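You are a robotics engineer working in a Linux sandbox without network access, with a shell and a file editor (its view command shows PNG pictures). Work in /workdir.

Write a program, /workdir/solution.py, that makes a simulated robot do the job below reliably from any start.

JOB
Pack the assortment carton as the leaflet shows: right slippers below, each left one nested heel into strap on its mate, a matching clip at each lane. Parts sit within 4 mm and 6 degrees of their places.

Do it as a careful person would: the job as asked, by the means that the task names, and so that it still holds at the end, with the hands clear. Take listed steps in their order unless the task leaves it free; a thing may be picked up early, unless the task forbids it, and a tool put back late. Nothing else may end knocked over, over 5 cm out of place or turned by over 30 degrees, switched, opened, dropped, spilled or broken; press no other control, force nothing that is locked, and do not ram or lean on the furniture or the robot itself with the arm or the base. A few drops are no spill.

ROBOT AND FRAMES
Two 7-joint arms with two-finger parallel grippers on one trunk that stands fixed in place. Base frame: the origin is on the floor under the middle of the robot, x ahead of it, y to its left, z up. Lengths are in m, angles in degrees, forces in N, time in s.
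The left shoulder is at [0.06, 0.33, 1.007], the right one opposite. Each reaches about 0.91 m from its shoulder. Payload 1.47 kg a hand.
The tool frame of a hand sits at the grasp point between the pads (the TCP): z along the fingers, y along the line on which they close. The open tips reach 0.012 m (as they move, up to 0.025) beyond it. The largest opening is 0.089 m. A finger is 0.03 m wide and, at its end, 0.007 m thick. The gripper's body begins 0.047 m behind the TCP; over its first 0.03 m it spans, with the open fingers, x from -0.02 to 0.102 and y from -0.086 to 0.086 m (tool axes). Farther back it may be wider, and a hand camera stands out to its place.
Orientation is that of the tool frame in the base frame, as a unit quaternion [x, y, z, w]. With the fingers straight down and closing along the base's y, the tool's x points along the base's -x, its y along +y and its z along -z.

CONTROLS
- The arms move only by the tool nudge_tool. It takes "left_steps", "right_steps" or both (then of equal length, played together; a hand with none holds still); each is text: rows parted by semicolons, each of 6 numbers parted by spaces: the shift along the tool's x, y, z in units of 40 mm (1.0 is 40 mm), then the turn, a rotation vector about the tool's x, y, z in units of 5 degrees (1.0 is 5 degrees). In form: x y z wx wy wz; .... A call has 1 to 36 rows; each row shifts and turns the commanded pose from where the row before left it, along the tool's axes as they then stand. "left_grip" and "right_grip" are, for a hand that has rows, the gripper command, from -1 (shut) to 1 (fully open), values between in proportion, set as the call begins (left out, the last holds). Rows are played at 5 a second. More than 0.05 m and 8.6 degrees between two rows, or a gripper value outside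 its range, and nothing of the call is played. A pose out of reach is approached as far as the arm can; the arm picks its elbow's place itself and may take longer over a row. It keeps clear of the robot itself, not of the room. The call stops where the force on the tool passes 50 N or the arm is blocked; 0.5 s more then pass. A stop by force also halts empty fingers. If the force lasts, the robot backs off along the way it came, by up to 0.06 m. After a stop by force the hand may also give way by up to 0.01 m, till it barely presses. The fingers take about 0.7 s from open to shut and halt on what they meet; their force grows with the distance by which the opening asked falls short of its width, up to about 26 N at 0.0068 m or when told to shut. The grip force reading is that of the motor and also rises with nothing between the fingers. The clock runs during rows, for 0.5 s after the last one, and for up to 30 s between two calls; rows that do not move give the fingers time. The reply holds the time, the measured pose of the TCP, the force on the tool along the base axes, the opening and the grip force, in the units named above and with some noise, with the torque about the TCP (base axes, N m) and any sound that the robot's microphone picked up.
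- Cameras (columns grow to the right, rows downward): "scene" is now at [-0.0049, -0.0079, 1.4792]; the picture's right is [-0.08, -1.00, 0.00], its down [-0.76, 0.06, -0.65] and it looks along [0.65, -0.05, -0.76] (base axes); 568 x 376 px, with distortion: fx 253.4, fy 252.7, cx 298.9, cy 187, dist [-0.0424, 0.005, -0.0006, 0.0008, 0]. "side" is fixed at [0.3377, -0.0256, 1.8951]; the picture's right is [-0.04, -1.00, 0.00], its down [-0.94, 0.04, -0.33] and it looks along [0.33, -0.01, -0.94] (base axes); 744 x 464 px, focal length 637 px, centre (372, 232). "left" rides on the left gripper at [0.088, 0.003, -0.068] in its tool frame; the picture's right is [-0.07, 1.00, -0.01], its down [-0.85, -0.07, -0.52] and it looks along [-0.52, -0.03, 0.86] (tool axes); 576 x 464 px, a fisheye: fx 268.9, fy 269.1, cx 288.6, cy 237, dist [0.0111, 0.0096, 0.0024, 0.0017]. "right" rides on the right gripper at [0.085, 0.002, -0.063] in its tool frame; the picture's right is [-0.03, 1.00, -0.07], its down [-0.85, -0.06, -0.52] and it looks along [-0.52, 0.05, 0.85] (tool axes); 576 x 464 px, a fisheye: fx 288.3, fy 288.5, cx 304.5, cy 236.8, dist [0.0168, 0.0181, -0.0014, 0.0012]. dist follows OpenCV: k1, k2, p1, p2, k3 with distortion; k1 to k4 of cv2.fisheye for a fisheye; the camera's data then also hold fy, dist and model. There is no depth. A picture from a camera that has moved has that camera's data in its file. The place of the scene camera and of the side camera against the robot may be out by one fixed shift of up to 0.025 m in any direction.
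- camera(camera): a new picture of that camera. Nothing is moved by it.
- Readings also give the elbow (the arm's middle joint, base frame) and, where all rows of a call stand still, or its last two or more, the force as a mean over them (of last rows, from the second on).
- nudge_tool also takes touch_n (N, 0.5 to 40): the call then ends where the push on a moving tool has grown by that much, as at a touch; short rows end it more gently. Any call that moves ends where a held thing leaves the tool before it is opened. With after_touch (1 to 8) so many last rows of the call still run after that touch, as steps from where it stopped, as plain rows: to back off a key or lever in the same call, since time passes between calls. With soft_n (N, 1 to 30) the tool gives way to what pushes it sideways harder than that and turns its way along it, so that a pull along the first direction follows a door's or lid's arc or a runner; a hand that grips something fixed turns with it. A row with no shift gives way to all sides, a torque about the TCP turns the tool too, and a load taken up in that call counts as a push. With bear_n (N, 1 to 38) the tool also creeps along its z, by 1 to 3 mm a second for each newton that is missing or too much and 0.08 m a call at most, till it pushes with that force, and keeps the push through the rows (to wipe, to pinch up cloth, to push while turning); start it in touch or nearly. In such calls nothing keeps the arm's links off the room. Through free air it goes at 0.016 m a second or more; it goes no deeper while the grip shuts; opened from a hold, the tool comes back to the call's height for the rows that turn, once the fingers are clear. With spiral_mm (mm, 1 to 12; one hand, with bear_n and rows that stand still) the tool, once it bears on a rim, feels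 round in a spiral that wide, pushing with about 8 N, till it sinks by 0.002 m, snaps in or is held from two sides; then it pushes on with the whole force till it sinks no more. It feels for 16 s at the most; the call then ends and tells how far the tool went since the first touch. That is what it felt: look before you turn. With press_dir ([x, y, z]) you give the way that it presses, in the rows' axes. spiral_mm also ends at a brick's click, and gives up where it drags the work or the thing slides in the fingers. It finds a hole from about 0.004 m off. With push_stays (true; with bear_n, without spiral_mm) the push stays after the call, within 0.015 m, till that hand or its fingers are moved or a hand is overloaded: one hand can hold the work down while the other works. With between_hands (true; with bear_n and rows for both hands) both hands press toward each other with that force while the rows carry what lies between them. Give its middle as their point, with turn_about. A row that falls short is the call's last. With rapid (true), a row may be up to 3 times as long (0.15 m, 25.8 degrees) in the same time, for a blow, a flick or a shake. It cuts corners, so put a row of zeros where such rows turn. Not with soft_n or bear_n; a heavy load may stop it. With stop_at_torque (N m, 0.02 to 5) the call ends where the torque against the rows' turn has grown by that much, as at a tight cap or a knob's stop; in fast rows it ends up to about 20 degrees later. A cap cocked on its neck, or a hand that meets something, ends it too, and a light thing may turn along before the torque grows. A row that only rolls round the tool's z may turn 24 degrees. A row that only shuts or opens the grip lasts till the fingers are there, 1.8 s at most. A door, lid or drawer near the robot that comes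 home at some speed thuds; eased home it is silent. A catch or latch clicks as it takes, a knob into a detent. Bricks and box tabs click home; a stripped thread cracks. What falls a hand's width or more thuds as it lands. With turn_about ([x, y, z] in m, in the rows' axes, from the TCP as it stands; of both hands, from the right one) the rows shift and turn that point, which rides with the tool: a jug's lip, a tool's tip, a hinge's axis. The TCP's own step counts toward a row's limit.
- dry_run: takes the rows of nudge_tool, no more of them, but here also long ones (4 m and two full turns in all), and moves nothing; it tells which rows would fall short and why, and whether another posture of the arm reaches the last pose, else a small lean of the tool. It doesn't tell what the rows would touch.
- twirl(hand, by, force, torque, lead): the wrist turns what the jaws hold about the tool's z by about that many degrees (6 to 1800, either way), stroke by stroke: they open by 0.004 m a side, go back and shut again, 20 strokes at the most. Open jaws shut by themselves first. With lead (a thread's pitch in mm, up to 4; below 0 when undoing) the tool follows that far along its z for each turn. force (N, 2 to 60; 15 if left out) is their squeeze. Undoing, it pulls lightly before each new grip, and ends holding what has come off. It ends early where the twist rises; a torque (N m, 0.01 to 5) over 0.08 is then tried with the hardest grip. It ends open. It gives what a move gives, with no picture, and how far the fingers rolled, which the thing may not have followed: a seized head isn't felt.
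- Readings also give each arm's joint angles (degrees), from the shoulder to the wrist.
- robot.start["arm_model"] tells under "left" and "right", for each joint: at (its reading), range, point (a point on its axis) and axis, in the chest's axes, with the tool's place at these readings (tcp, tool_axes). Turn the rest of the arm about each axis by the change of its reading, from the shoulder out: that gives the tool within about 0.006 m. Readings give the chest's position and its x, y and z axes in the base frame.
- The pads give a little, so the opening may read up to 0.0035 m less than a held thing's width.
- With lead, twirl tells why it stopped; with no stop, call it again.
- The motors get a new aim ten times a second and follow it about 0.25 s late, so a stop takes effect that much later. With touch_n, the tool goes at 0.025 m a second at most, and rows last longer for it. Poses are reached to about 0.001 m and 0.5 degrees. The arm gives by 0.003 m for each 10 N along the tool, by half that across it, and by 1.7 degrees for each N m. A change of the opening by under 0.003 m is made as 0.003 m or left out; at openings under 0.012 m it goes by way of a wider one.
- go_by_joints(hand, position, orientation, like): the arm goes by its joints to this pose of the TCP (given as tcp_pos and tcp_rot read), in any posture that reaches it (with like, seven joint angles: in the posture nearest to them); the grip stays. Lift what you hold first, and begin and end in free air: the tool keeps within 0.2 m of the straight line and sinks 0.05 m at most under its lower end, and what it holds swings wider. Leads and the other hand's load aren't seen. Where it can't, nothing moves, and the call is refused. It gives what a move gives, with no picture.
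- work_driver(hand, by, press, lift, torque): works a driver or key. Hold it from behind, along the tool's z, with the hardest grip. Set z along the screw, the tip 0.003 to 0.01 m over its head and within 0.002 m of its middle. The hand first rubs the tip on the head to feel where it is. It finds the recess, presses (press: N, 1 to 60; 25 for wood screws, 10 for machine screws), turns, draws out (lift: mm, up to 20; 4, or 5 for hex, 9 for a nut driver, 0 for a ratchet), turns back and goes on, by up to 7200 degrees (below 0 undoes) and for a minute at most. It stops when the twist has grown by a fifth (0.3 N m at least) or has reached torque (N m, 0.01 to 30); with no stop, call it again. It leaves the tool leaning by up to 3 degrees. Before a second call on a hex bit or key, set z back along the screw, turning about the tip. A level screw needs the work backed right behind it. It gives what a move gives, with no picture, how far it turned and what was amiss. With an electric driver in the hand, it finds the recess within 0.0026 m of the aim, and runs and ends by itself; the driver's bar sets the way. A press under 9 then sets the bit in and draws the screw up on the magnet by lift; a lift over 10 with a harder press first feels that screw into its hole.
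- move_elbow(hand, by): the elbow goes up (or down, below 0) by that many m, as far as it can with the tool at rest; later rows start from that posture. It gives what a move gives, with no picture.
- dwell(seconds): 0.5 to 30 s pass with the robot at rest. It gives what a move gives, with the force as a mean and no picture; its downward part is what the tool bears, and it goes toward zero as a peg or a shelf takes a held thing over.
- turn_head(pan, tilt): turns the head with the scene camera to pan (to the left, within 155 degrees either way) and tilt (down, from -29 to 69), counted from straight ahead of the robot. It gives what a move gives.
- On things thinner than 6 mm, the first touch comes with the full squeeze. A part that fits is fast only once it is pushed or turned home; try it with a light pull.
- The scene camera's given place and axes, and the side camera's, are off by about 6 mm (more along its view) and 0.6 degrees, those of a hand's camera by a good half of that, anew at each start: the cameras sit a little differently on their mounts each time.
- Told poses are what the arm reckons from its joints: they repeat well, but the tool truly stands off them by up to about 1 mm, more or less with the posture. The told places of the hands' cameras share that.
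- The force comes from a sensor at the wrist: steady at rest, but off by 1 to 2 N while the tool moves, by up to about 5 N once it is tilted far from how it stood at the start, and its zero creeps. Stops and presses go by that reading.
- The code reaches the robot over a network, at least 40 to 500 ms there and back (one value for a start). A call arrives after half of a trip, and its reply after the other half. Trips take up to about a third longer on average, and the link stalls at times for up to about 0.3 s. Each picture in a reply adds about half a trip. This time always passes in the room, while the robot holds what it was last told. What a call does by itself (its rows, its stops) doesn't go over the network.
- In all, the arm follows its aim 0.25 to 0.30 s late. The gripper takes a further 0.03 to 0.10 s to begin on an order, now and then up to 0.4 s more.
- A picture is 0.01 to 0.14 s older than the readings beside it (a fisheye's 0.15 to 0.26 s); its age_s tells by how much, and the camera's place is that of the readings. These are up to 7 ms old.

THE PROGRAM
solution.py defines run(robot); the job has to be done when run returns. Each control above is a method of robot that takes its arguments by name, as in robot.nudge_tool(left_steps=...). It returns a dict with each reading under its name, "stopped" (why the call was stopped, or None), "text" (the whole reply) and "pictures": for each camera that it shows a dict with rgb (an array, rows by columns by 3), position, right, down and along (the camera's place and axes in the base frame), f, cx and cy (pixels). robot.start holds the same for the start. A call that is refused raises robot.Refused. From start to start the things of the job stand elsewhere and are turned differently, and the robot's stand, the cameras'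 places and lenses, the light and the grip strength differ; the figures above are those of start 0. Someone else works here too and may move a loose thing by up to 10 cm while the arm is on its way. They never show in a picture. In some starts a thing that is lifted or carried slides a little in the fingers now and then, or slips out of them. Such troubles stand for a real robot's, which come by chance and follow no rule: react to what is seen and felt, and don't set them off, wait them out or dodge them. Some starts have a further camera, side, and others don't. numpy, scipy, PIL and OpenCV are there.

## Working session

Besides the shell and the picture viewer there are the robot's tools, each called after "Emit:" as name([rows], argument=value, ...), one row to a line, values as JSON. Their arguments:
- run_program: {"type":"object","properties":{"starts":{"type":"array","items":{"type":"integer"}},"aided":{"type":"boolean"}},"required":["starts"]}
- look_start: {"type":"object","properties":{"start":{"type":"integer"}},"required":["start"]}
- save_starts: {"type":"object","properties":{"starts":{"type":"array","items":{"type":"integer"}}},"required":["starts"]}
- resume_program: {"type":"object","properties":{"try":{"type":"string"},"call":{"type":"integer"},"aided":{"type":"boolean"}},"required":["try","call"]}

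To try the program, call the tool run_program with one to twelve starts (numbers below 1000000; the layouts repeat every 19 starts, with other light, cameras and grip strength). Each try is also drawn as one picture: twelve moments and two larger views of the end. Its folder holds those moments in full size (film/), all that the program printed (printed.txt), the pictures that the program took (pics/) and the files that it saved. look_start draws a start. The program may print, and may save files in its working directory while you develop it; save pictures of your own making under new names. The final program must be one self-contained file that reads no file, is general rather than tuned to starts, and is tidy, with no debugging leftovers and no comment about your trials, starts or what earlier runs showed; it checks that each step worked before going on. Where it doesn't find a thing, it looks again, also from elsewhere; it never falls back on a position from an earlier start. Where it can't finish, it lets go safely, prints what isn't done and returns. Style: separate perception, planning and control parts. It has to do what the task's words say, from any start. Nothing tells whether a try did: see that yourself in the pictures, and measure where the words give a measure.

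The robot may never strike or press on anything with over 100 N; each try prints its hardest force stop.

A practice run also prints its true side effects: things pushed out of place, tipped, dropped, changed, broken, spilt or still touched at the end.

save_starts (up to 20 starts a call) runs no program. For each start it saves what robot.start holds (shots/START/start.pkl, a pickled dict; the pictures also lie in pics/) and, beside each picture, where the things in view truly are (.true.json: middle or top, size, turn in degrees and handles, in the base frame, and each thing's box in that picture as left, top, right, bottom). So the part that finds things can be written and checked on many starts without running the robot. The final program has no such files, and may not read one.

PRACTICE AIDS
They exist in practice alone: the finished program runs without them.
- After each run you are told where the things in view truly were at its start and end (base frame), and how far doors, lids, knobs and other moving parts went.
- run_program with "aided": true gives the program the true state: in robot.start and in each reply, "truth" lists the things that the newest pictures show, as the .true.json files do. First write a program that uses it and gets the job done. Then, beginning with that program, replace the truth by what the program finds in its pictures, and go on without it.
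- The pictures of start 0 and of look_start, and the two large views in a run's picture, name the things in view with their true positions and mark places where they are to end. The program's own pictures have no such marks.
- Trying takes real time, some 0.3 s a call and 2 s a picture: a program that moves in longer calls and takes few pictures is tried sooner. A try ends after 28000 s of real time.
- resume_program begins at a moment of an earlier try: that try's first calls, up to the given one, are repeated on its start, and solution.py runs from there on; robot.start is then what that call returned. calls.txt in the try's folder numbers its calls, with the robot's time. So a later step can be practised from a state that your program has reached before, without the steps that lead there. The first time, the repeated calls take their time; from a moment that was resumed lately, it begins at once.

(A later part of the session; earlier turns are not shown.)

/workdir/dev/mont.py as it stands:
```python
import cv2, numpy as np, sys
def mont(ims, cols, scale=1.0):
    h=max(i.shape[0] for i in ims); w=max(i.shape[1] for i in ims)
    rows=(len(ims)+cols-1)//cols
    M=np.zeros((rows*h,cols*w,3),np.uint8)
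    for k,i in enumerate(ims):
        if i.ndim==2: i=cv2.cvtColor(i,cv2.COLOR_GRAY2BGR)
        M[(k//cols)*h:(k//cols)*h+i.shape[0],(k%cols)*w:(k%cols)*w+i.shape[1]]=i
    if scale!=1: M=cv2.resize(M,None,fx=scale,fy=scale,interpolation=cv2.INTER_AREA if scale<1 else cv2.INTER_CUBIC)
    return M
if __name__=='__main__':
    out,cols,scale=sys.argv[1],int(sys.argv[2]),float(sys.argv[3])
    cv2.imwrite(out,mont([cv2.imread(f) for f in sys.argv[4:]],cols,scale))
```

View /workdir/v/a.png

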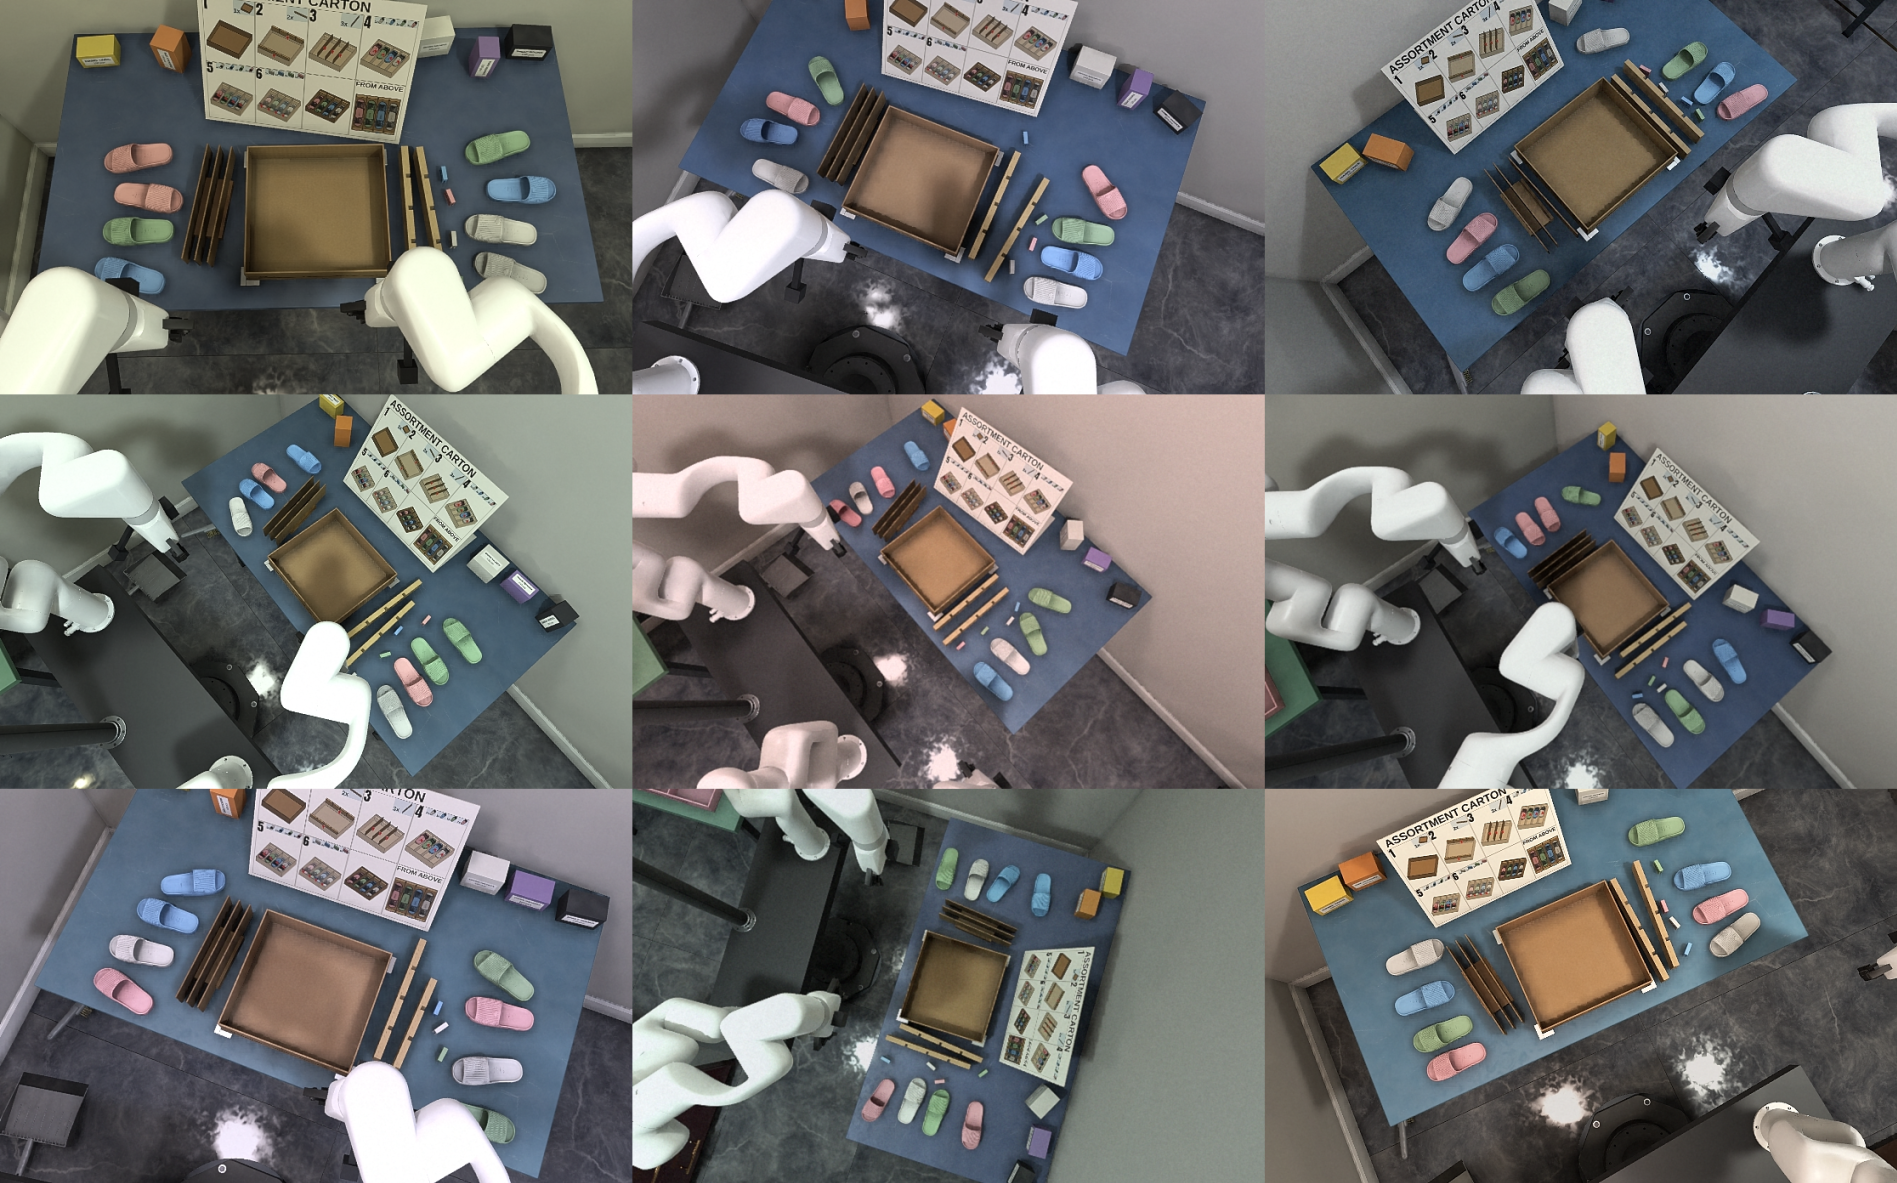

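View /workdir/v/b.png

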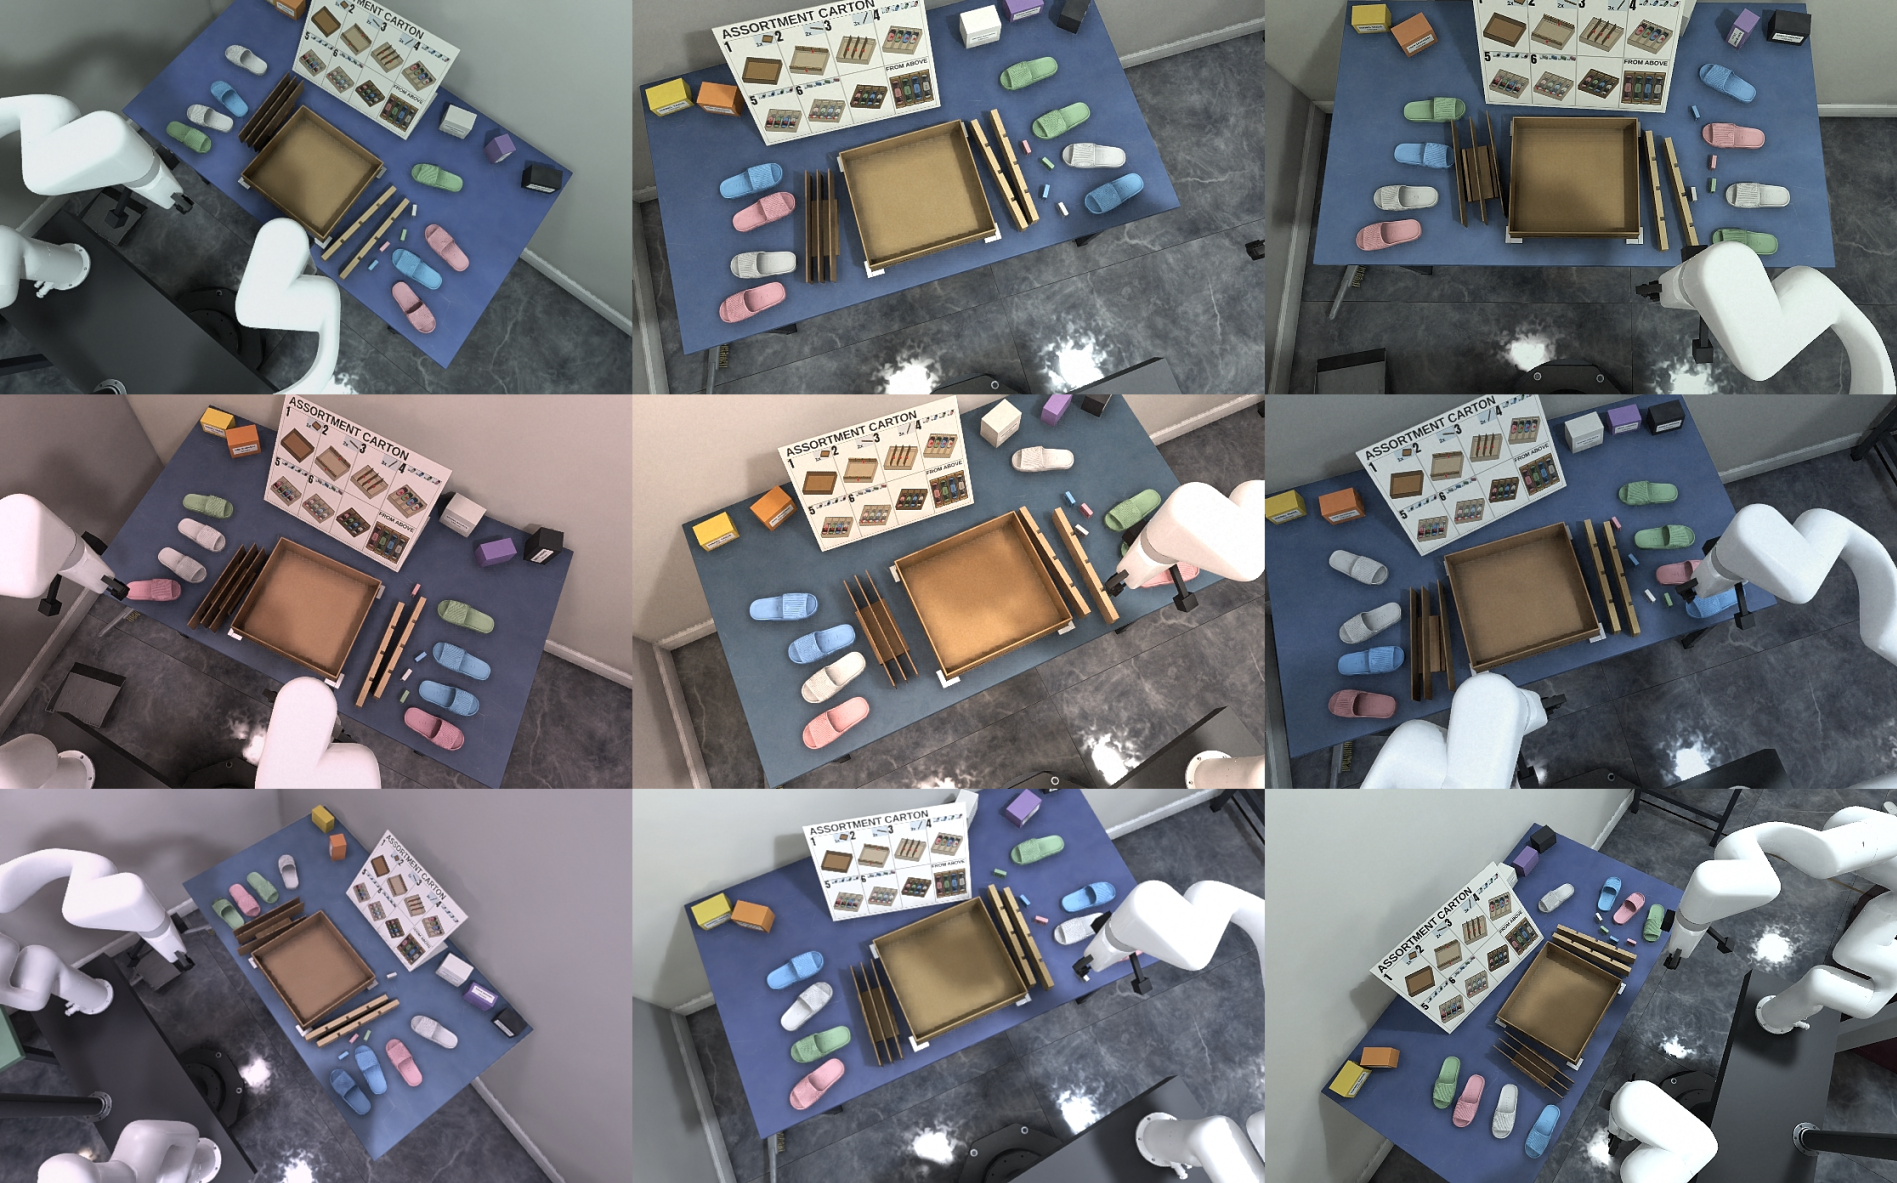

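```bash
cd /workdir && cat > dev/base.py <<'E'
import numpy as np, cv2
from scipy.spatial.transform import Rotation as Rot

class View:
    def __init__(s, p):
        s.rgb = p.get('rgb'); s.pos = np.array(p['position'], float)
        R = np.array([p['right'], p['down'], p['along']], float)
        u, _, vt = np.linalg.svd(R); s.R = u @ vt
        s.fx = p['f']; s.fy = p.get('fy', p['f']); s.cx = p['cx']; s.cy = p['cy']
        s.dist = np.array(p.get('dist', [0]*5), float); s.model = p.get('model', 'radial')
    def project(s, P):
        q = (np.asarray(P, float) - s.pos) @ s.R.T
        if s.model == 'fisheye':
            r = np.hypot(q[..., 0], q[..., 1]) + 1e-12
            t = np.arctan2(r, q[..., 2]); t2 = t*t; k = s.dist
            d = t*(1 + t2*(k[0] + t2*(k[1] + t2*(k[2] + t2*k[3]))))/r
            x, y = q[..., 0]*d, q[..., 1]*d
        else:
            a, b = q[..., 0]/q[..., 2], q[..., 1]/q[..., 2]; r2 = a*a + b*b; k = s.dist
            g = 1 + r2*(k[0] + r2*(k[1] + r2*k[4]))
            x = a*g + 2*k[2]*a*b + k[3]*(r2 + 2*a*a); y = b*g + k[2]*(r2 + 2*b*b) + 2*k[3]*a*b
        return np.stack([s.fx*x + s.cx, s.fy*y + s.cy], -1)
    def rays(s, px):
        px = np.asarray(px, float)
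        x, y = (px[..., 0] - s.cx)/s.fx, (px[..., 1] - s.cy)/s.fy; k = s.dist
        if s.model == 'fisheye':
            d = np.hypot(x, y) + 1e-12; t = d.copy()
            for _ in range(8):
                t2 = t*t; t = d/(1 + t2*(k[0] + t2*(k[1] + t2*(k[2] + t2*k[3]))))
            q = np.stack([x/d*np.sin(t), y/d*np.sin(t), np.cos(t)], -1)
        else:
            a, b = x.copy(), y.copy()
            for _ in range(10):
                r2 = a*a + b*b; g = 1 + r2*(k[0] + r2*(k[1] + r2*k[4]))
                a, b = (x - 2*k[2]*a*b - k[3]*(r2 + 2*a*a))/g, (y - k[2]*(r2 + 2*b*b) - 2*k[3]*a*b)/g
            q = np.stack([a, b, np.ones_like(a)], -1); q /= np.linalg.norm(q, axis=-1, keepdims=True)
        return q @ s.R
    def on_z(s, px, z):
        r = s.rays(px); return s.pos + r*((z - s.pos[2])/r[..., 2])[..., None]

def load(path):
    import json
    p = json.load(open(path.replace('.png', '.json')))
    p['rgb'] = cv2.imread(path)[..., ::-1].copy()
    return View(p)

def tri(obs):
    A = np.zeros((3, 3)); b = np.zeros(3)
    for v, px in obs:
        r = v.rays(px); M = np.eye(3) - np.outer(r, r); A += M; b += M @ v.pos
    P = np.linalg.solve(A, b)
    return P, [np.round(v.project(P) - px, 1) for v, px in obs]
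E
python3 - <<'E'
import cv2
a=cv2.imread('shots/0/pics/000_side.png')[0:180,220:520]
b=cv2.imread('shots/6/pics/000_side.png')[0:180,280:580]
c=cv2.imread('shots/11/pics/000_side.png')[0:180,220:520]
d=cv2.imread('shots/0/pics/000_scene.png')[40:220,150:450]
import sys; sys.path.insert(0,'dev')
from mont import mont
cv2.imwrite('v/a.png',mont([a,b,c,d],2,3))
E
```

```text
(no output)
```

View /workdir/v/a.png

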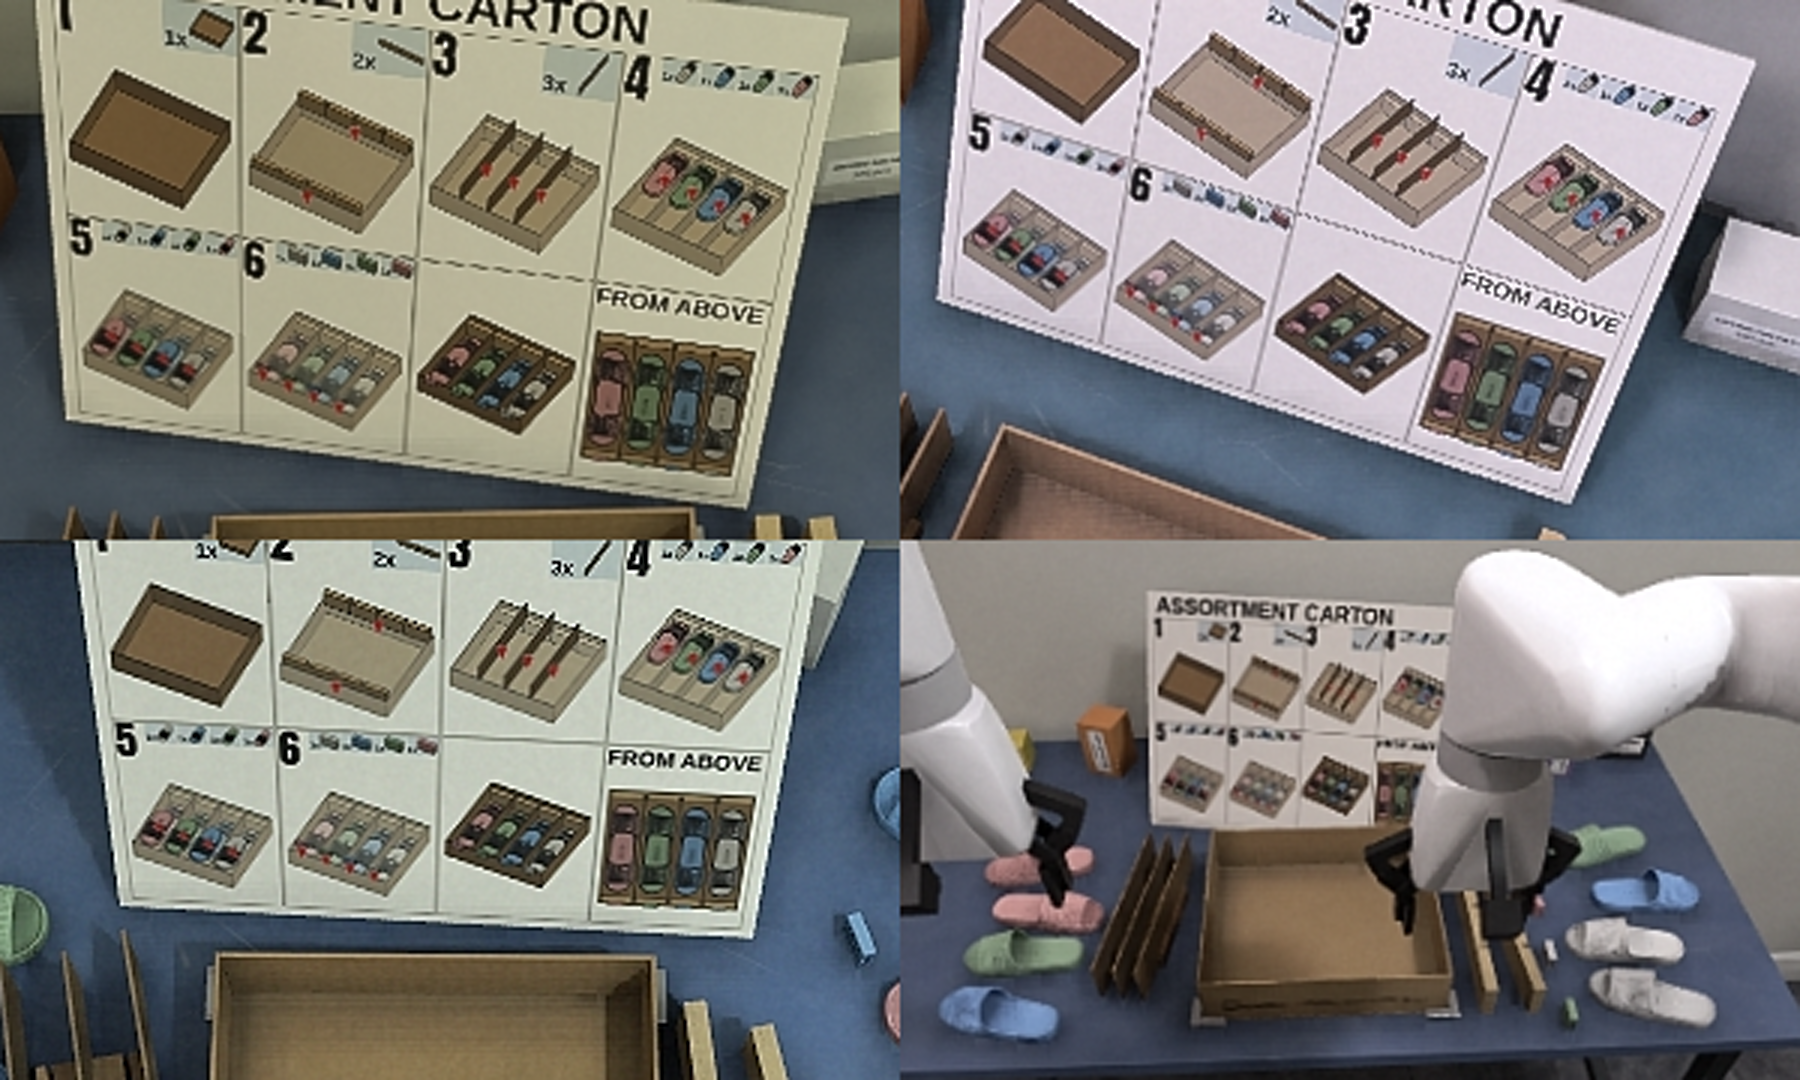

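```bash
cd /workdir && python3 - <<'E'
import sys; sys.path.insert(0,'dev')
from base import *
S=load('shots/0/pics/000_side.png'); C=load('shots/0/pics/000_scene.png')
print(tri([(S,(241.7,139.3)),(C,(233.3,134.3))]))
print(tri([(S,(220+150/3,135/3)),(C,(150+292/3,40+143/3))]))
print(tri([(S,(220+495/3,375/3)),(C,(150+435/3,40+245/3))]))
print(tri([(S,(220+515/3,180/3)),(C,(150+440/3,40+150/3))]))
print(S.on_z([(241.7,139.3),(469.3,169.3)],0.736))
print(S.on_z([(290,172),(453,170),(459,324),(287,326)],0.79))
import json,glob
for s in range(19):
    T={}
    for f in glob.glob(f'shots/{s}/pics/*.true.json'):
        for t in json.load(open(f))['things']:
            T[(t['name'],tuple(t['centre']))]=t
    out=[]
    for t in T.values():
        c=np.array(t['centre']); d=min(np.hypot(c[0]-.06,c[1]-.33),np.hypot(c[0]-.06,c[1]+.33))
        if d>0.76: out.append((t['name'].replace('small ','').replace('-foot slipper',''),t['centre'][:2],t['yaw'],round(float(d),3)))
    print(s,out)
E
```

```text
(array([0.94839125, 0.21140643, 0.75743961]), [array([-1.8,  0.2]), array([ 0.8, -0. ])])
(array([1.04295435, 0.12814135, 0.93039853]), [array([-1.1,  0. ]), array([0.5, 0. ])])
(array([ 0.93418992, -0.0722592 ,  0.81894519]), [array([-2.4,  0. ]), array([ 1., -0.])])
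(array([ 1.00074416, -0.08534218,  0.93219047]), [array([-2.6,  0. ]), array([ 1.1, -0. ])])
[[ 0.96011907  0.2121527   0.736     ]
 [ 0.87270926 -0.24403969  0.736     ]]
[[ 0.85727984  0.10757601  0.79      ]
 [ 0.84769946 -0.20269672  0.79      ]
 [ 0.5519094  -0.18748903  0.79      ]
 [ 0.56171873  0.11321608  0.79      ]]
0 [('pink right', [0.841, 0.352], 7.0, 0.781), ('green right', [0.831, -0.468], 14.0, 0.783)]
1 [('green right', [0.873, 0.26], -45.0, 0.816), ('blue size clip', [0.871, -0.282], 20.0, 0.812)]
2 [('white right', [0.925, -0.391], -33.0, 0.867), ('white left', [0.88, 0.245], 13.0, 0.824)]
3 [('green right', [0.809, -0.526], -14.0, 0.774), ('blue right', [0.92, 0.28], -177.0, 0.861)]
4 [('green right', [0.894, -0.395], 25.0, 0.837), ('blue right', [0.929, 0.38], 170.0, 0.87)]
5 [('green left', [0.849, 0.398], 39.0, 0.792), ('blue right', [0.894, -0.392], -10.0, 0.836)]
6 [('green right', [0.808, -0.565], -31.0, 0.784), ('blue right', [0.891, 0.192], -162.0, 0.842)]
7 [('pink right', [0.855, -0.492], -176.0, 0.811), ('green size clip', [0.847, -0.315], -131.0, 0.787), ('blue right', [0.906, 0.341], -174.0, 0.846)]
8 [('green right', [0.887, -0.46], -14.0, 0.837), ('white right', [0.889, 0.27], 174.0, 0.831)]
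9 [('green right', [0.896, -0.336], 18.0, 0.836), ('white right', [0.86, 0.362], 4.0, 0.801)]
10 [('green right', [0.911, -0.447], 0.0, 0.859), ('blue right', [0.878, 0.287], -180.0, 0.819)]
11 [('green right', [0.883, 0.26], -180.0, 0.826), ('blue right', [0.915, -0.463], -35.0, 0.865), ('blue size clip', [0.838, -0.374], 15.0, 0.779)]
12 [('pink size clip', [0.892, -0.186], -2.0, 0.844), ('green right', [0.891, -0.332], 6.0, 0.831), ('green left', [0.834, 0.453], -165.0, 0.784)]
13 [('blue right', [0.91, 0.262], 153.0, 0.853), ('white right', [0.896, -0.485], -32.0, 0.85)]
14 [('green right', [0.857, -0.429], -18.0, 0.803), ('white right', [0.905, 0.334], 139.0, 0.845)]
15 [('white right', [0.873, -0.497], 19.0, 0.83), ('white left', [0.89, 0.31], -25.0, 0.83)]
16 [('green right', [0.883, -0.495], -11.0, 0.839), ('green size clip', [0.869, -0.36], -139.0, 0.81), ('blue right', [0.9, 0.263], 179.0, 0.843)]
17 [('pink left', [0.842, 0.273], 6.0, 0.784), ('green right', [0.93, 0.251], 14.0, 0.874), ('white right', [0.886, -0.467], -27.0, 0.837)]
18 [('white right', [0.917, -0.412], -46.0, 0.861), ('white left', [0.92, 0.292], -6.0, 0.861)]
```

```bash
cd /workdir && cat > dev/mot.py <<'E'

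DOWN = np.diag([1.0, -1.0, -1.0])

def orient(heading, lean=(0, 0)):
    """heading: direction of the tool's x (degrees); lean: (x, y) degrees by which the fingers point off the vertical."""
    return Rot.from_rotvec(np.radians([lean[1], -lean[0], 0])).as_matrix() @ Rot.from_euler('z', heading, degrees=True).as_matrix() @ DOWN

def split(R):
    z = R[:, 2]; h = np.hypot(z[0], z[1]); a = np.degrees(np.arctan2(h, -z[2]))
    lean = z[:2]/h*a if h > 1e-9 else np.zeros(2)
    x = Rot.from_rotvec(np.radians([lean[1], -lean[0], 0])).as_matrix().T @ R[:, 0]
    return np.degrees(np.arctan2(x[1], x[0])), lean

def wrap(a): return (a + 180) % 360 - 180

class Arm:
    def __init__(s, robot, side):
        s.robot, s.side = robot, side
        s.shoulder = np.array([0.06, 0.33 if side == 'left' else -0.33, 1.007])
        s.take(robot.start)
        v = View(robot.start['pictures'][side] if side in robot.start.get('pictures', {}) else robot.camera(camera=side)['pictures'][side])
        s.cam_p = s.R.T @ (v.pos - s.p); s.cam_R = v.R @ s.R
    def take(s, r):
        s.r = r
        if s.side + '_tcp_pos' in r:
            s.p = np.array(r[s.side + '_tcp_pos']); s.R = Rot.from_quat(r[s.side + '_tcp_rot']).as_matrix()
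            s.f = np.array(r[s.side + '_contact_force']); s.w = r[s.side + '_grip_width']; s.q = r[s.side + '_joint angles']
        return r
    def az(s, p): return np.degrees(np.arctan2(p[1] - s.shoulder[1], p[0] - s.shoulder[0]))
    def rows(s, poses, step=0.04, turn=8.0):
        p0, R0 = s.p, s.R; out = []
        for p1, R1 in poses:
            p1 = np.array(p1, float)
            h0, l0 = split(R0); h1, l1 = split(R1)
            h0 = s.az(p0) + wrap(h0 - s.az(p0)); h1 = s.az(p1) + wrap(h1 - s.az(p1))
            n = int(max(1, np.ceil(np.linalg.norm(p1 - p0)/step), np.ceil((abs(h1 - h0) + np.linalg.norm(l1 - l0))/turn)))
            pa, Ra = p0, R0
            for k in range(1, n + 1):
                t = k/n; pb = p0 + (p1 - p0)*t; Rb = orient(h0 + (h1 - h0)*t, l0 + (l1 - l0)*t)
                out.append(np.r_[Ra.T @ (pb - pa)/0.04, Rot.from_matrix(Ra.T @ Rb).as_rotvec(degrees=True)/5]); pa, Ra = pb, Rb
            p0, R0 = p1, R1
        return out
    def play(s, rows, grip=None, **kw):
        for i in range(0, len(rows), 36):
            a = {s.side + '_steps': '; '.join(' '.join('%.5f' % v for v in r) for r in rows[i:i + 36])}
            if grip is not None: a[s.side + '_grip'] = float(np.clip(grip/0.089*2 - 1, -1, 1))
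            r = s.take(s.robot.nudge_tool(**a, **kw))
            if r['stopped']: break
        return r
    def go(s, p, R=None, step=0.04, turn=8.0, still=0, tag='', **kw):
        R = s.R if R is None else R
        r = s.play(s.rows([(p, R)], step, turn) + [np.zeros(6)]*still, **kw)
        print(tag, s.side, 't=%.1f' % r['time_s'], 'to', np.round(p, 4), 'err', np.round((s.p - p)*1000, 1), 'ang %.2f' % np.degrees(Rot.from_matrix(s.R.T @ R).magnitude()), 'F', s.f, 'w', s.w, 'q', s.q, r['stopped'] or '', r.get('sound', ''))
        return r
    def grip(s, w):
        r = s.play([np.zeros(6)], grip=w); print('grip', w, '->', s.w, r[s.side + '_grasp_force'], 'F', s.f, r['stopped'] or ''); return r
    def look(s):
        r = s.take(s.robot.camera(camera=s.side)); return View(r['pictures'][s.side])
    def view_pose(s, target, dist, R):
        return np.array(target) - R @ s.cam_R[2]*dist - R @ s.cam_p
E
cat > dev/ex1.py <<'E'

def run(robot):
    np.set_printoptions(suppress=True, linewidth=200)
    L, R = Arm(robot, 'left'), Arm(robot, 'right')
    r = L.go((0.45, 0.4, 1.05), orient(0, (20, 0))); print(r['text'], r.keys(), r['pictures'].keys())
    r = R.go((0.5, -0.3, 1.05), orient(0, (31, 0)))
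    print(robot.camera(camera='right')['text'])
    print(robot.dry_run(right_steps='0 0 5 0 0 0; 20 0 0 0 0 0'))
    O = orient(0, (31, 0))
    for t, d in [((0.7, -0.4, 0.736), 0.35), ((0.7, -0.04, 0.736), 0.3), ((0.7, -0.04, 0.736), 0.22)]:
        R.go(R.view_pose(t, d, O), O); R.look()
    O = orient(0, (88, 0))
    for p in [(0.78, -0.05, 0.92), (0.86, -0.17, 0.83), (0.87, -0.05, 0.83), (0.83, 0.06, 0.84), (0.85, 0.04, 0.93), (0.9, -0.07, 0.93), (0.92, -0.18, 0.93)]:
        R.go(p, O); R.look()
    R.go((0.6, -0.4, 1.0), orient(0, (31, 0)))
    for p in [(0.78, 0.15, 0.95), (0.9, 0.16, 0.83), (0.88, 0.06, 0.83), (0.89, 0.04, 0.94)]:
        L.go(p, O); L.look()
    L.go((0.6, 0.3, 1.0), orient(0, (31, 0)))
    O = orient(0, (31, 0))
    for t, d in [((0.72, 0.3, 0.736), 0.35), ((0.72, 0.18, 0.736), 0.22), ((0.6, 0.35, 0.736), 0.2)]:
        L.go(L.view_pose(t, d, O), O); L.look()
    O = orient(90, (0, -20))
    for t, d in [((0.717, 0.208, 0.77), 0.2), ((0.62, 0.22, 0.77), 0.16)]:
        L.go(L.view_pose(t, d, O) + [0, 0, .03], O); L.look()
E
cat dev/base.py dev/mot.py dev/ex1.py > solution.py
```

```text
(no output)
```

Emit:
run_program(starts=[0], aided=true)

```text
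start 0: the program ran to its end; ended at 80 s after 44 calls; force stops 1, the hardest at 50 N; side effects: none; picture: runs/003_start0/film.png
truly, at the start (base frame, m): slotted end piece middle [0.682, -0.245, 0.759], turned -1.0 degrees; slotted end piece middle [0.679, -0.291, 0.759], turned 3.0 degrees; card divider middle [0.717, 0.208, 0.77], turned 170.0 degrees; card divider middle [0.712, 0.182, 0.77], turned 170.0 degrees; card divider middle [0.707, 0.156, 0.77], turned 170.0 degrees; small pink right-foot slipper middle [0.841, 0.352, 0.759], turned 7.0 degrees; small pink left-foot slipper middle [0.743, 0.322, 0.759], turned 169.0 degrees; pink size clip middle [0.712, -0.343, 0.749], turned 15.0 degrees; small green right-foot slipper middle [0.831, -0.468, 0.759], turned 14.0 degrees; small green left-foot slipper middle [0.665, 0.34, 0.759], turned -1.0 degrees; green size clip middle [0.519, -0.34, 0.749], turned -4.0 degrees; small blue right-foot slipper middle [0.723, -0.505, 0.759], turned 178.0 degrees; small blue left-foot slipper middle [0.567, 0.353, 0.759], turned -17.0 degrees; blue size clip middle [0.767, -0.336, 0.749], turned 2.0 degrees; small white right-foot slipper middle [0.633, -0.444, 0.759], turned -12.0 degrees; small white left-foot slipper middle [0.538, -0.449, 0.759], turned -23.0 degrees
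truly, at the end (base frame, m): slotted end piece middle [0.682, -0.245, 0.759], turned -1.0 degrees; slotted end piece middle [0.679, -0.291, 0.759], turned 3.0 degrees; card divider middle [0.705, 0.179, 0.77], turned 176.0 degrees; card divider middle [0.707, 0.152, 0.77], turned 176.0 degrees; card divider middle [0.703, 0.123, 0.77], turned 176.0 degrees; small pink right-foot slipper middle [0.841, 0.352, 0.759], turned 7.0 degrees; small pink left-foot slipper middle [0.743, 0.322, 0.759], turned 169.0 degrees; pink size clip middle [0.712, -0.343, 0.749], turned 15.0 degrees; small green right-foot slipper middle [0.831, -0.468, 0.759], turned 14.0 degrees; small green left-foot slipper middle [0.665, 0.34, 0.759], turned -1.0 degrees; green size clip middle [0.519, -0.34, 0.749], turned -4.0 degrees; small blue right-foot slipper middle [0.723, -0.505, 0.759], turned 178.0 degrees; small blue left-foot slipper middle [0.567, 0.353, 0.759], turned -17.0 degrees; blue size clip middle [0.767, -0.336, 0.749], turned 2.0 degrees; small white right-foot slipper middle [0.633, -0.444, 0.759], turned -12.0 degrees; small white left-foot slipper middle [0.538, -0.449, 0.759], turned -23.0 degrees
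ts limit at 50 N (the readings are from after the stop); the commanded pose is now the measured one 
 right t=31.4 to [ 0.87 -0.05  0.83] err [ 0.2 -2.1 -2.6] ang 0.37 F [ 1.9 -0.5  4.9] w 0.0888 q [47.0, 117.6, -108.3, 54.9, 36.2, -3.8, 86.0]  
 right t=33.7 to [0.83 0.06 0.84] err [0.3 1.8 0.6] ang 0.39 F [ 1.4 -0.3  4.9] w 0.0888 q [54.5, 115.3, -111.4, 49.2, 34.1, 9.8, 88.5]  
 right t=36.0 to [0.85 0.04 0.93] err [ 0.9 -1.2 -1.1] ang 0.46 F [ 1.5 -0.2  4.5] w 0.0888 q [55.5, 103.2, -97.7, 53.7, 33.6, 2.6, 71.8]  
 right t=39.1 to [ 0.9  -0.07  0.93] err [-1.1  1.4  0.2] ang 0.17 F [ 1.8 -0.3  4.7] w 0.0888 q [43.9, 101.0, -92.2, 51.4, 31.9, -8.2, 67.6]  
 right t=41.5 to [ 0.92 -0.18  0.93] err [ 0.1 -0.7 -0.3] ang 0.26 F [ 1.6 -0.9  4.6] w 0.0888 q [34.2, 95.5, -79.6, 53.2, 23.8, -21.2, 62.1]  
 right t=46.8 to [ 0.6 -0.4  1. ] err [ 2.  -2.8  1.4] ang 0.49 F [1.  0.3 1.4] w 0.0888 q [-77.8, -11.3, 67.6, 127.0, 30.8, 29.7, -31.4]  
 left t=51.9 to [0.78 0.15 0.95] err [-0.6  0.3 -0.8] ang 0.29 F [ 0.2  0.7 -1. ] w 0.0888 q [-19.0, 42.7, 43.7, 104.4, -161.5, 55.1, 140.9]  
 left t=54.5 to [0.9  0.16 0.83] err [ 2.6  0.8 15.6] ang 1.87 F [-2.4  0.7 15.1] w 0.0888 q [-5.9, 74.4, 36.4, 58.4, -169.3, 39.8, 137.2]  
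 left t=57.5 to [0.88 0.06 0.83] err [12.8 41.5 14.3] ang 6.67 F [0.2 2.3 3. ] w 0.0888 q [4.5, 72.2, 24.3, 55.3, -164.8, 36.3, 140.6] stopped in row 3 (left hand): the arm was blocked (hand on something outside); the commanded pose is now the measured one 
 left t=59.8 to [0.89 0.04 0.94] err [ 5.7 22.2 13.9] ang 2.20 F [-3.  26.6 14.6] w 0.0888 q [7.3, 65.8, 27.3, 53.0, -150.0, 35.9, 127.9]  
 left t=64.5 to [0.6 0.3 1. ] err [-19.5 -39.6 -32.7] ang 4.25 F [ 0.1  0.2 -0.3] w 0.0888 q [-26.1, -7.4, 34.3, 137.4, -0.6, 16.7, 13.5]  
 left t=66.2 to [0.6794 0.2938 0.9825] err [ 0.  -0.1  0. ] ang 0.43 F [-0.1  0.  -0.5] w 0.0888 q [-27.4, 11.8, 32.0, 114.4, -16.7, 25.2, 15.4]  
 left t=68.8 to [0.6791 0.1771 0.8525] err [ 0.7  1.8 -0.1] ang 0.28 F [ 0.4  0.4 -0.2] w 0.0888 q [-2.2, 27.4, 15.6, 111.7, -50.0, 16.4, 55.3]  
 left t=71.8 to [0.5591 0.3476 0.8325] err [-1.  -1.1  0.6] ang 0.17 F [ 0.3  0.  -0.2] w 0.0888 q [-20.6, 10.7, 8.8, 142.1, -55.7, -5.5, 44.5]  
 left t=76.7 to [0.7194 0.2573 0.8925] err [-0.1 -0.1 -1.1] ang 0.20 F [ 0.3 -0.2 -0.1] w 0.0888 q [-19.8, 46.8, 31.5, 70.1, -2.4, 66.8, 93.7]  
 left t=79.1 to [0.6213 0.2382 0.8674] err [0.4 0.2 0.3] ang 0.39 F [ 0.1 -0.4  0.1] w 0.0888 q [-29.2, 29.2, 36.9, 103.8, 3.2, 50.8, 91.9]
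```

```bash
cd /workdir && head -c 4200 runs/003_start0/printed.txt; ls runs/003_start0 runs/003_start0/pics | tr '\n' ' '; head -5 runs/003_start0/calls.txt | cut -c1-200
```

```text
 left t=5.8 to [0.45 0.4  1.05] err [-0.5  0.   0.6] ang 0.19 F [0.3 0.1 0.2] w 0.0888 q [16.5, -34.9, -23.4, 138.5, -14.1, 54.5, 0.9]  
time_s: 5.8
left_tcp_pos: [0.4495, 0.4, 1.0506]
left_tcp_rot: [0.985, 0.0, 0.175, -0.001]
left_contact_force: [0.3, 0.1, 0.2]
left_ft_torque: [-0.01, 0.06, -0.01]
left_grip_width: 0.0888
left_grasp_force: 0.1
left_joint angles: [16.5, -34.9, -23.4, 138.5, -14.1, 54.5, 0.9]
left_elbow: [-0.057, 0.3867, 1.2748]
right_tcp_pos: [0.4349, -0.1573, 1.0195]
right_tcp_rot: [0.0, 1.0, -0.001, -0.001]
right_contact_force: [0.7, 0.2, 0.3]
right_ft_torque: [-0.02, 0.09, 0.0]
right_grip_width: 0.0888
right_grasp_force: 0.2
right_joint angles: [66.3, -16.0, -37.1, 121.2, -10.1, 72.0, -146.5]
right_elbow: [0.0731, -0.3798, 1.2998]
left joints allow a turn about the tool's z of: [210.0, -230.0]
chest position: [0.0003, -0.0002, 1.0071]
chest axes: [[1.0, 0.0, -0.0001], [0.0, 1.0, 0.0], [0.0001, 0.0, 1.0]]
head pan, tilt: [-4.7, 49.6] dict_keys(['stopped', 'text', 'time_s', 'left_tcp_pos', 'left_tcp_rot', 'left_contact_force', 'left_ft_torque', 'left_grip_width', 'left_grasp_force', 'left_joint angles', 'left_elbow', 'right_tcp_pos', 'right_tcp_rot', 'right_contact_force', 'right_ft_torque', 'right_grip_width', 'right_grasp_force', 'right_joint angles', 'right_elbow', "left joints allow a turn about the tool's z of", 'chest position', 'chest axes', 'head pan, tilt', 'truth', 'pictures']) dict_keys([])
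 right t=12.2 to [ 0.5  -0.3   1.05] err [ 0.1  0.  -0.2] ang 0.19 F [0.8 0.1 1.3] w 0.0888 q [18.8, -29.5, -12.8, 142.1, -15.6, 36.8, 16.0]  
taken
{'stopped': None, 'text': 'right hand would fall short: row 2 (row 2: the arm is stretched; short by 0.491 m and 0.0 degrees; no clear posture reaches the last pose from here)', 'right hand would fall short': 'row 2 (row 2: the arm is stretched; short by 0.491 m and 0.0 degrees; no clear posture reaches the last pose from here)', 'truth': [{'name': 'slotted end piece', 'centre': [0.682, -0.245, 0.759], 'size': [0.29, 0.015, 0.046], 'yaw': -1.0, 'tilt': 0, 'foot_top_z': [0.736, 0.782]}, {'name': 'slotted end piece', 'centre': [0.679, -0.291, 0.759], 'size': [0.29, 0.015, 0.046], 'yaw': 3.0, 'tilt': 0, 'foot_top_z': [0.736, 0.782]}, {'name': 'card divider', 'centre': [0.717, 0.208, 0.77], 'size': [0.26, 0.003, 0.057], 'yaw': 170.0, 'tilt': 0, 'foot_top_z': [0.741, 0.798]}, {'name': 'card divider', 'centre': [0.712, 0.182, 0.77], 'size': [0.26, 0.003, 0.057], 'yaw': 170.0, 'tilt': 0, 'foot_top_z': [0.741, 0.798]}, {'name': 'card divider', 'centre': [0.707, 0.156, 0.77], 'size': [0.26, 0.003, 0.057], 'yaw': 170.0, 'tilt': 0, 'foot_top_z': [0.741, 0.798]}, {'name': 'small pink right-foot slipper', 'centre': [0.841, 0.352, 0.759], 'size': [0.061, 0.154, 0.046], 'yaw': 7.0, 'tilt': 0, 'foot_top_z': [0.736, 0.782]}, {'name': 'small pink left-foot slipper', 'centre': [0.743, 0.322, 0.759], 'size': [0.061, 0.154, 0.046], 'yaw': 169.0, 'tilt': 0, 'foot_top_z': [0.736, 0.782]}, {'name': 'pink size clip', 'centre': [0.712, -0.343, 0.749], 'size': [0.032, 0.01, 0.025], 'yaw': 15.0, 'tilt': 0, 'foot_top_z': [0.736, 0.761]}, {'name': 'small green right-foot slipper', 'centre': [0.831, -0.468, 0.759], 'size': [0.061, 0.154, 0.046], 'yaw': 14.0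, 'tilt': 0, 'foot_top_z': [0.736, 0.782]}, {'name': 'small green left-foot slipper', 'centre': [0.665, 0.34, 0.759], 'size': [0.061, 0.154, 0.046], 'yaw': -1.0, 'tilt': 0, 'foot_top_z': [0.736, 0.782]}, {'name': 'green size clip', 'centre': [0.519, -0.34, 0.749], 'size': [0.032, 0.01, 0.025], 'yaw': -4.0, 'tilt': 0, 'foot_top_z': [0.736, 0.761]}, {'name': 'small blue right-foot slipper', 'centre': [0.723, -0.505, 0.759], 'size': [0.061, 0.154, 0.046], 'yaw': 178.0, 'tilt': 0, 'foot_top_z': [0.736, 0.782]}, {'name': 'small blue left-foot slipper', 'centre': [0.567, 0.353, 0.759], 'size': [0.061, 0.154, 0.046], 'yaw': -17.0, 'tilt': 0, 'foot_top_z': [0.736, 0.782]}, {'name': 'blue size clip', 'centre': [0.767, -0.336, 0.749], 'size': [0.032, 0.01, 0.025], 'yaw': 2.0, 'tilt': 0, 'foot_top_z': [0.736, 0.761]}, {'name': 'small white right-foot slipper', 'centre': [0.633, -0.444, 0.759], 'size': [0.061, 0.154, 0.046], 'yaw': -12.0, 'tilt': 0, 'foruns/003_start0: calls.txt film film.png pics printed.txt solution.py  runs/003_start0/pics: 000_left.json 000_left.png 000_right.json 000_right.png 000_scene.json 000_scene.png 000_side.json 000_side.png 005_right.json 005_right.png 008_right.json 008_right.png 011_right.json 011_right.png 013_right.json 013_right.png 016_right.json 016_right.png 018_right.json 018_right.png 020_right.json 020_right.png 023_right.json 023_right.png 025_right.json 025_right.png 028_right.json 028_right.png 030_right.json 030_right.png 035_left.json 035_left.png 037_left.json 037_left.png 040_left.json 040_left.png 042_left.json 042_left.png 046_left.json 046_left.png 048_left.json 048_left.png 051_left.json 051_left.png 053_left.json 053_left.png 056_left.json 056_left.png 1 5.8 s nudge_tool
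2 12.2 s nudge_tool
3 12.6 s camera
4 13.3 s dry_run
5 15.4 s nudge_tool
```

View /workdir/runs/003_start0/film.png

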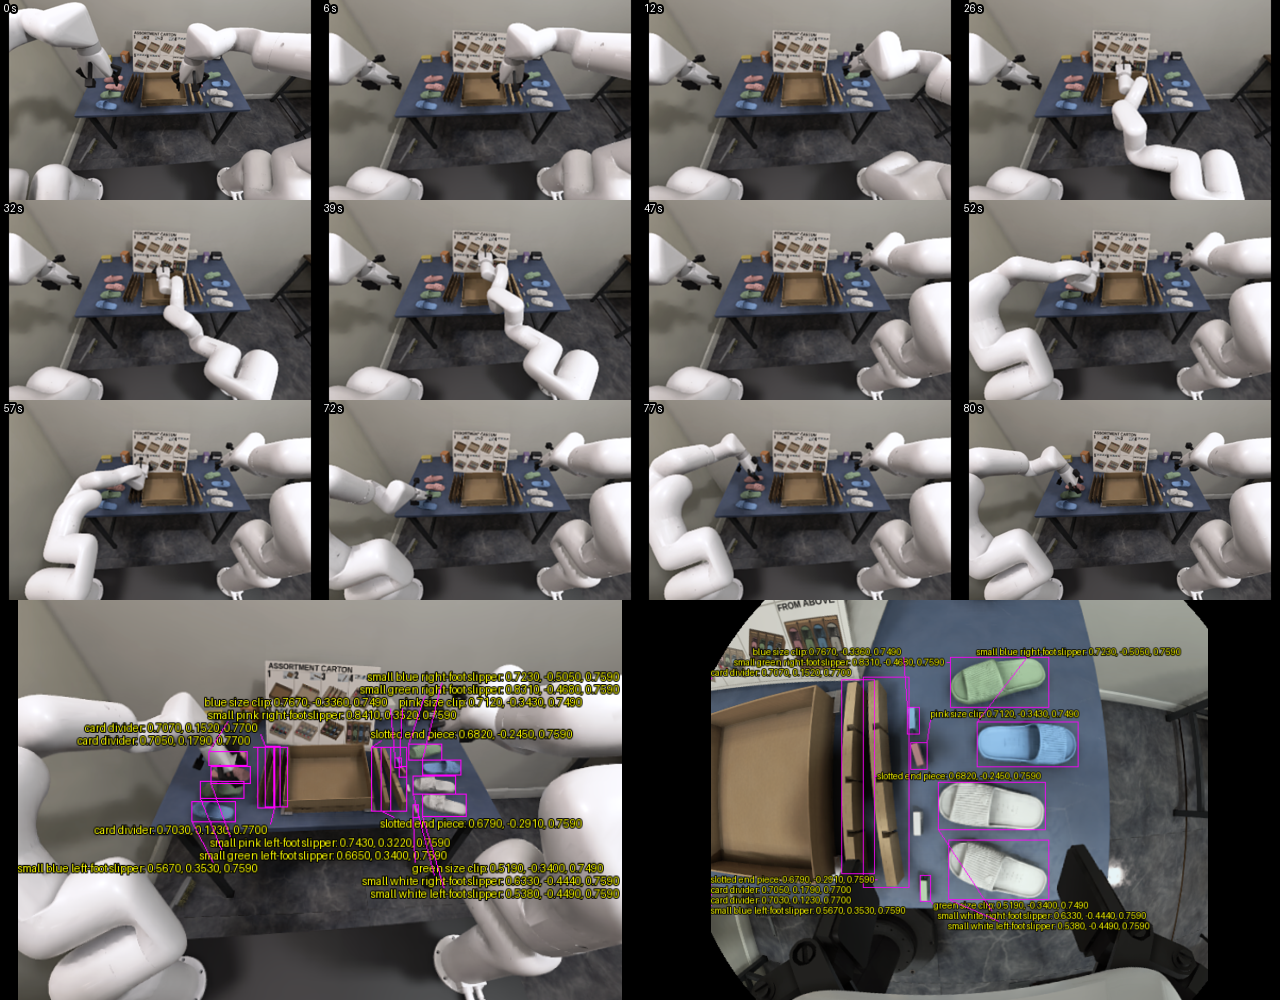

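```bash
cd /workdir && P=runs/003_start0/pics; python3 dev/mont.py v/a.png 3 1.1 $P/{016,018,020,023,025,028,030}_right.png $P/{037,040}_left.png
```

```text
(no output)
```

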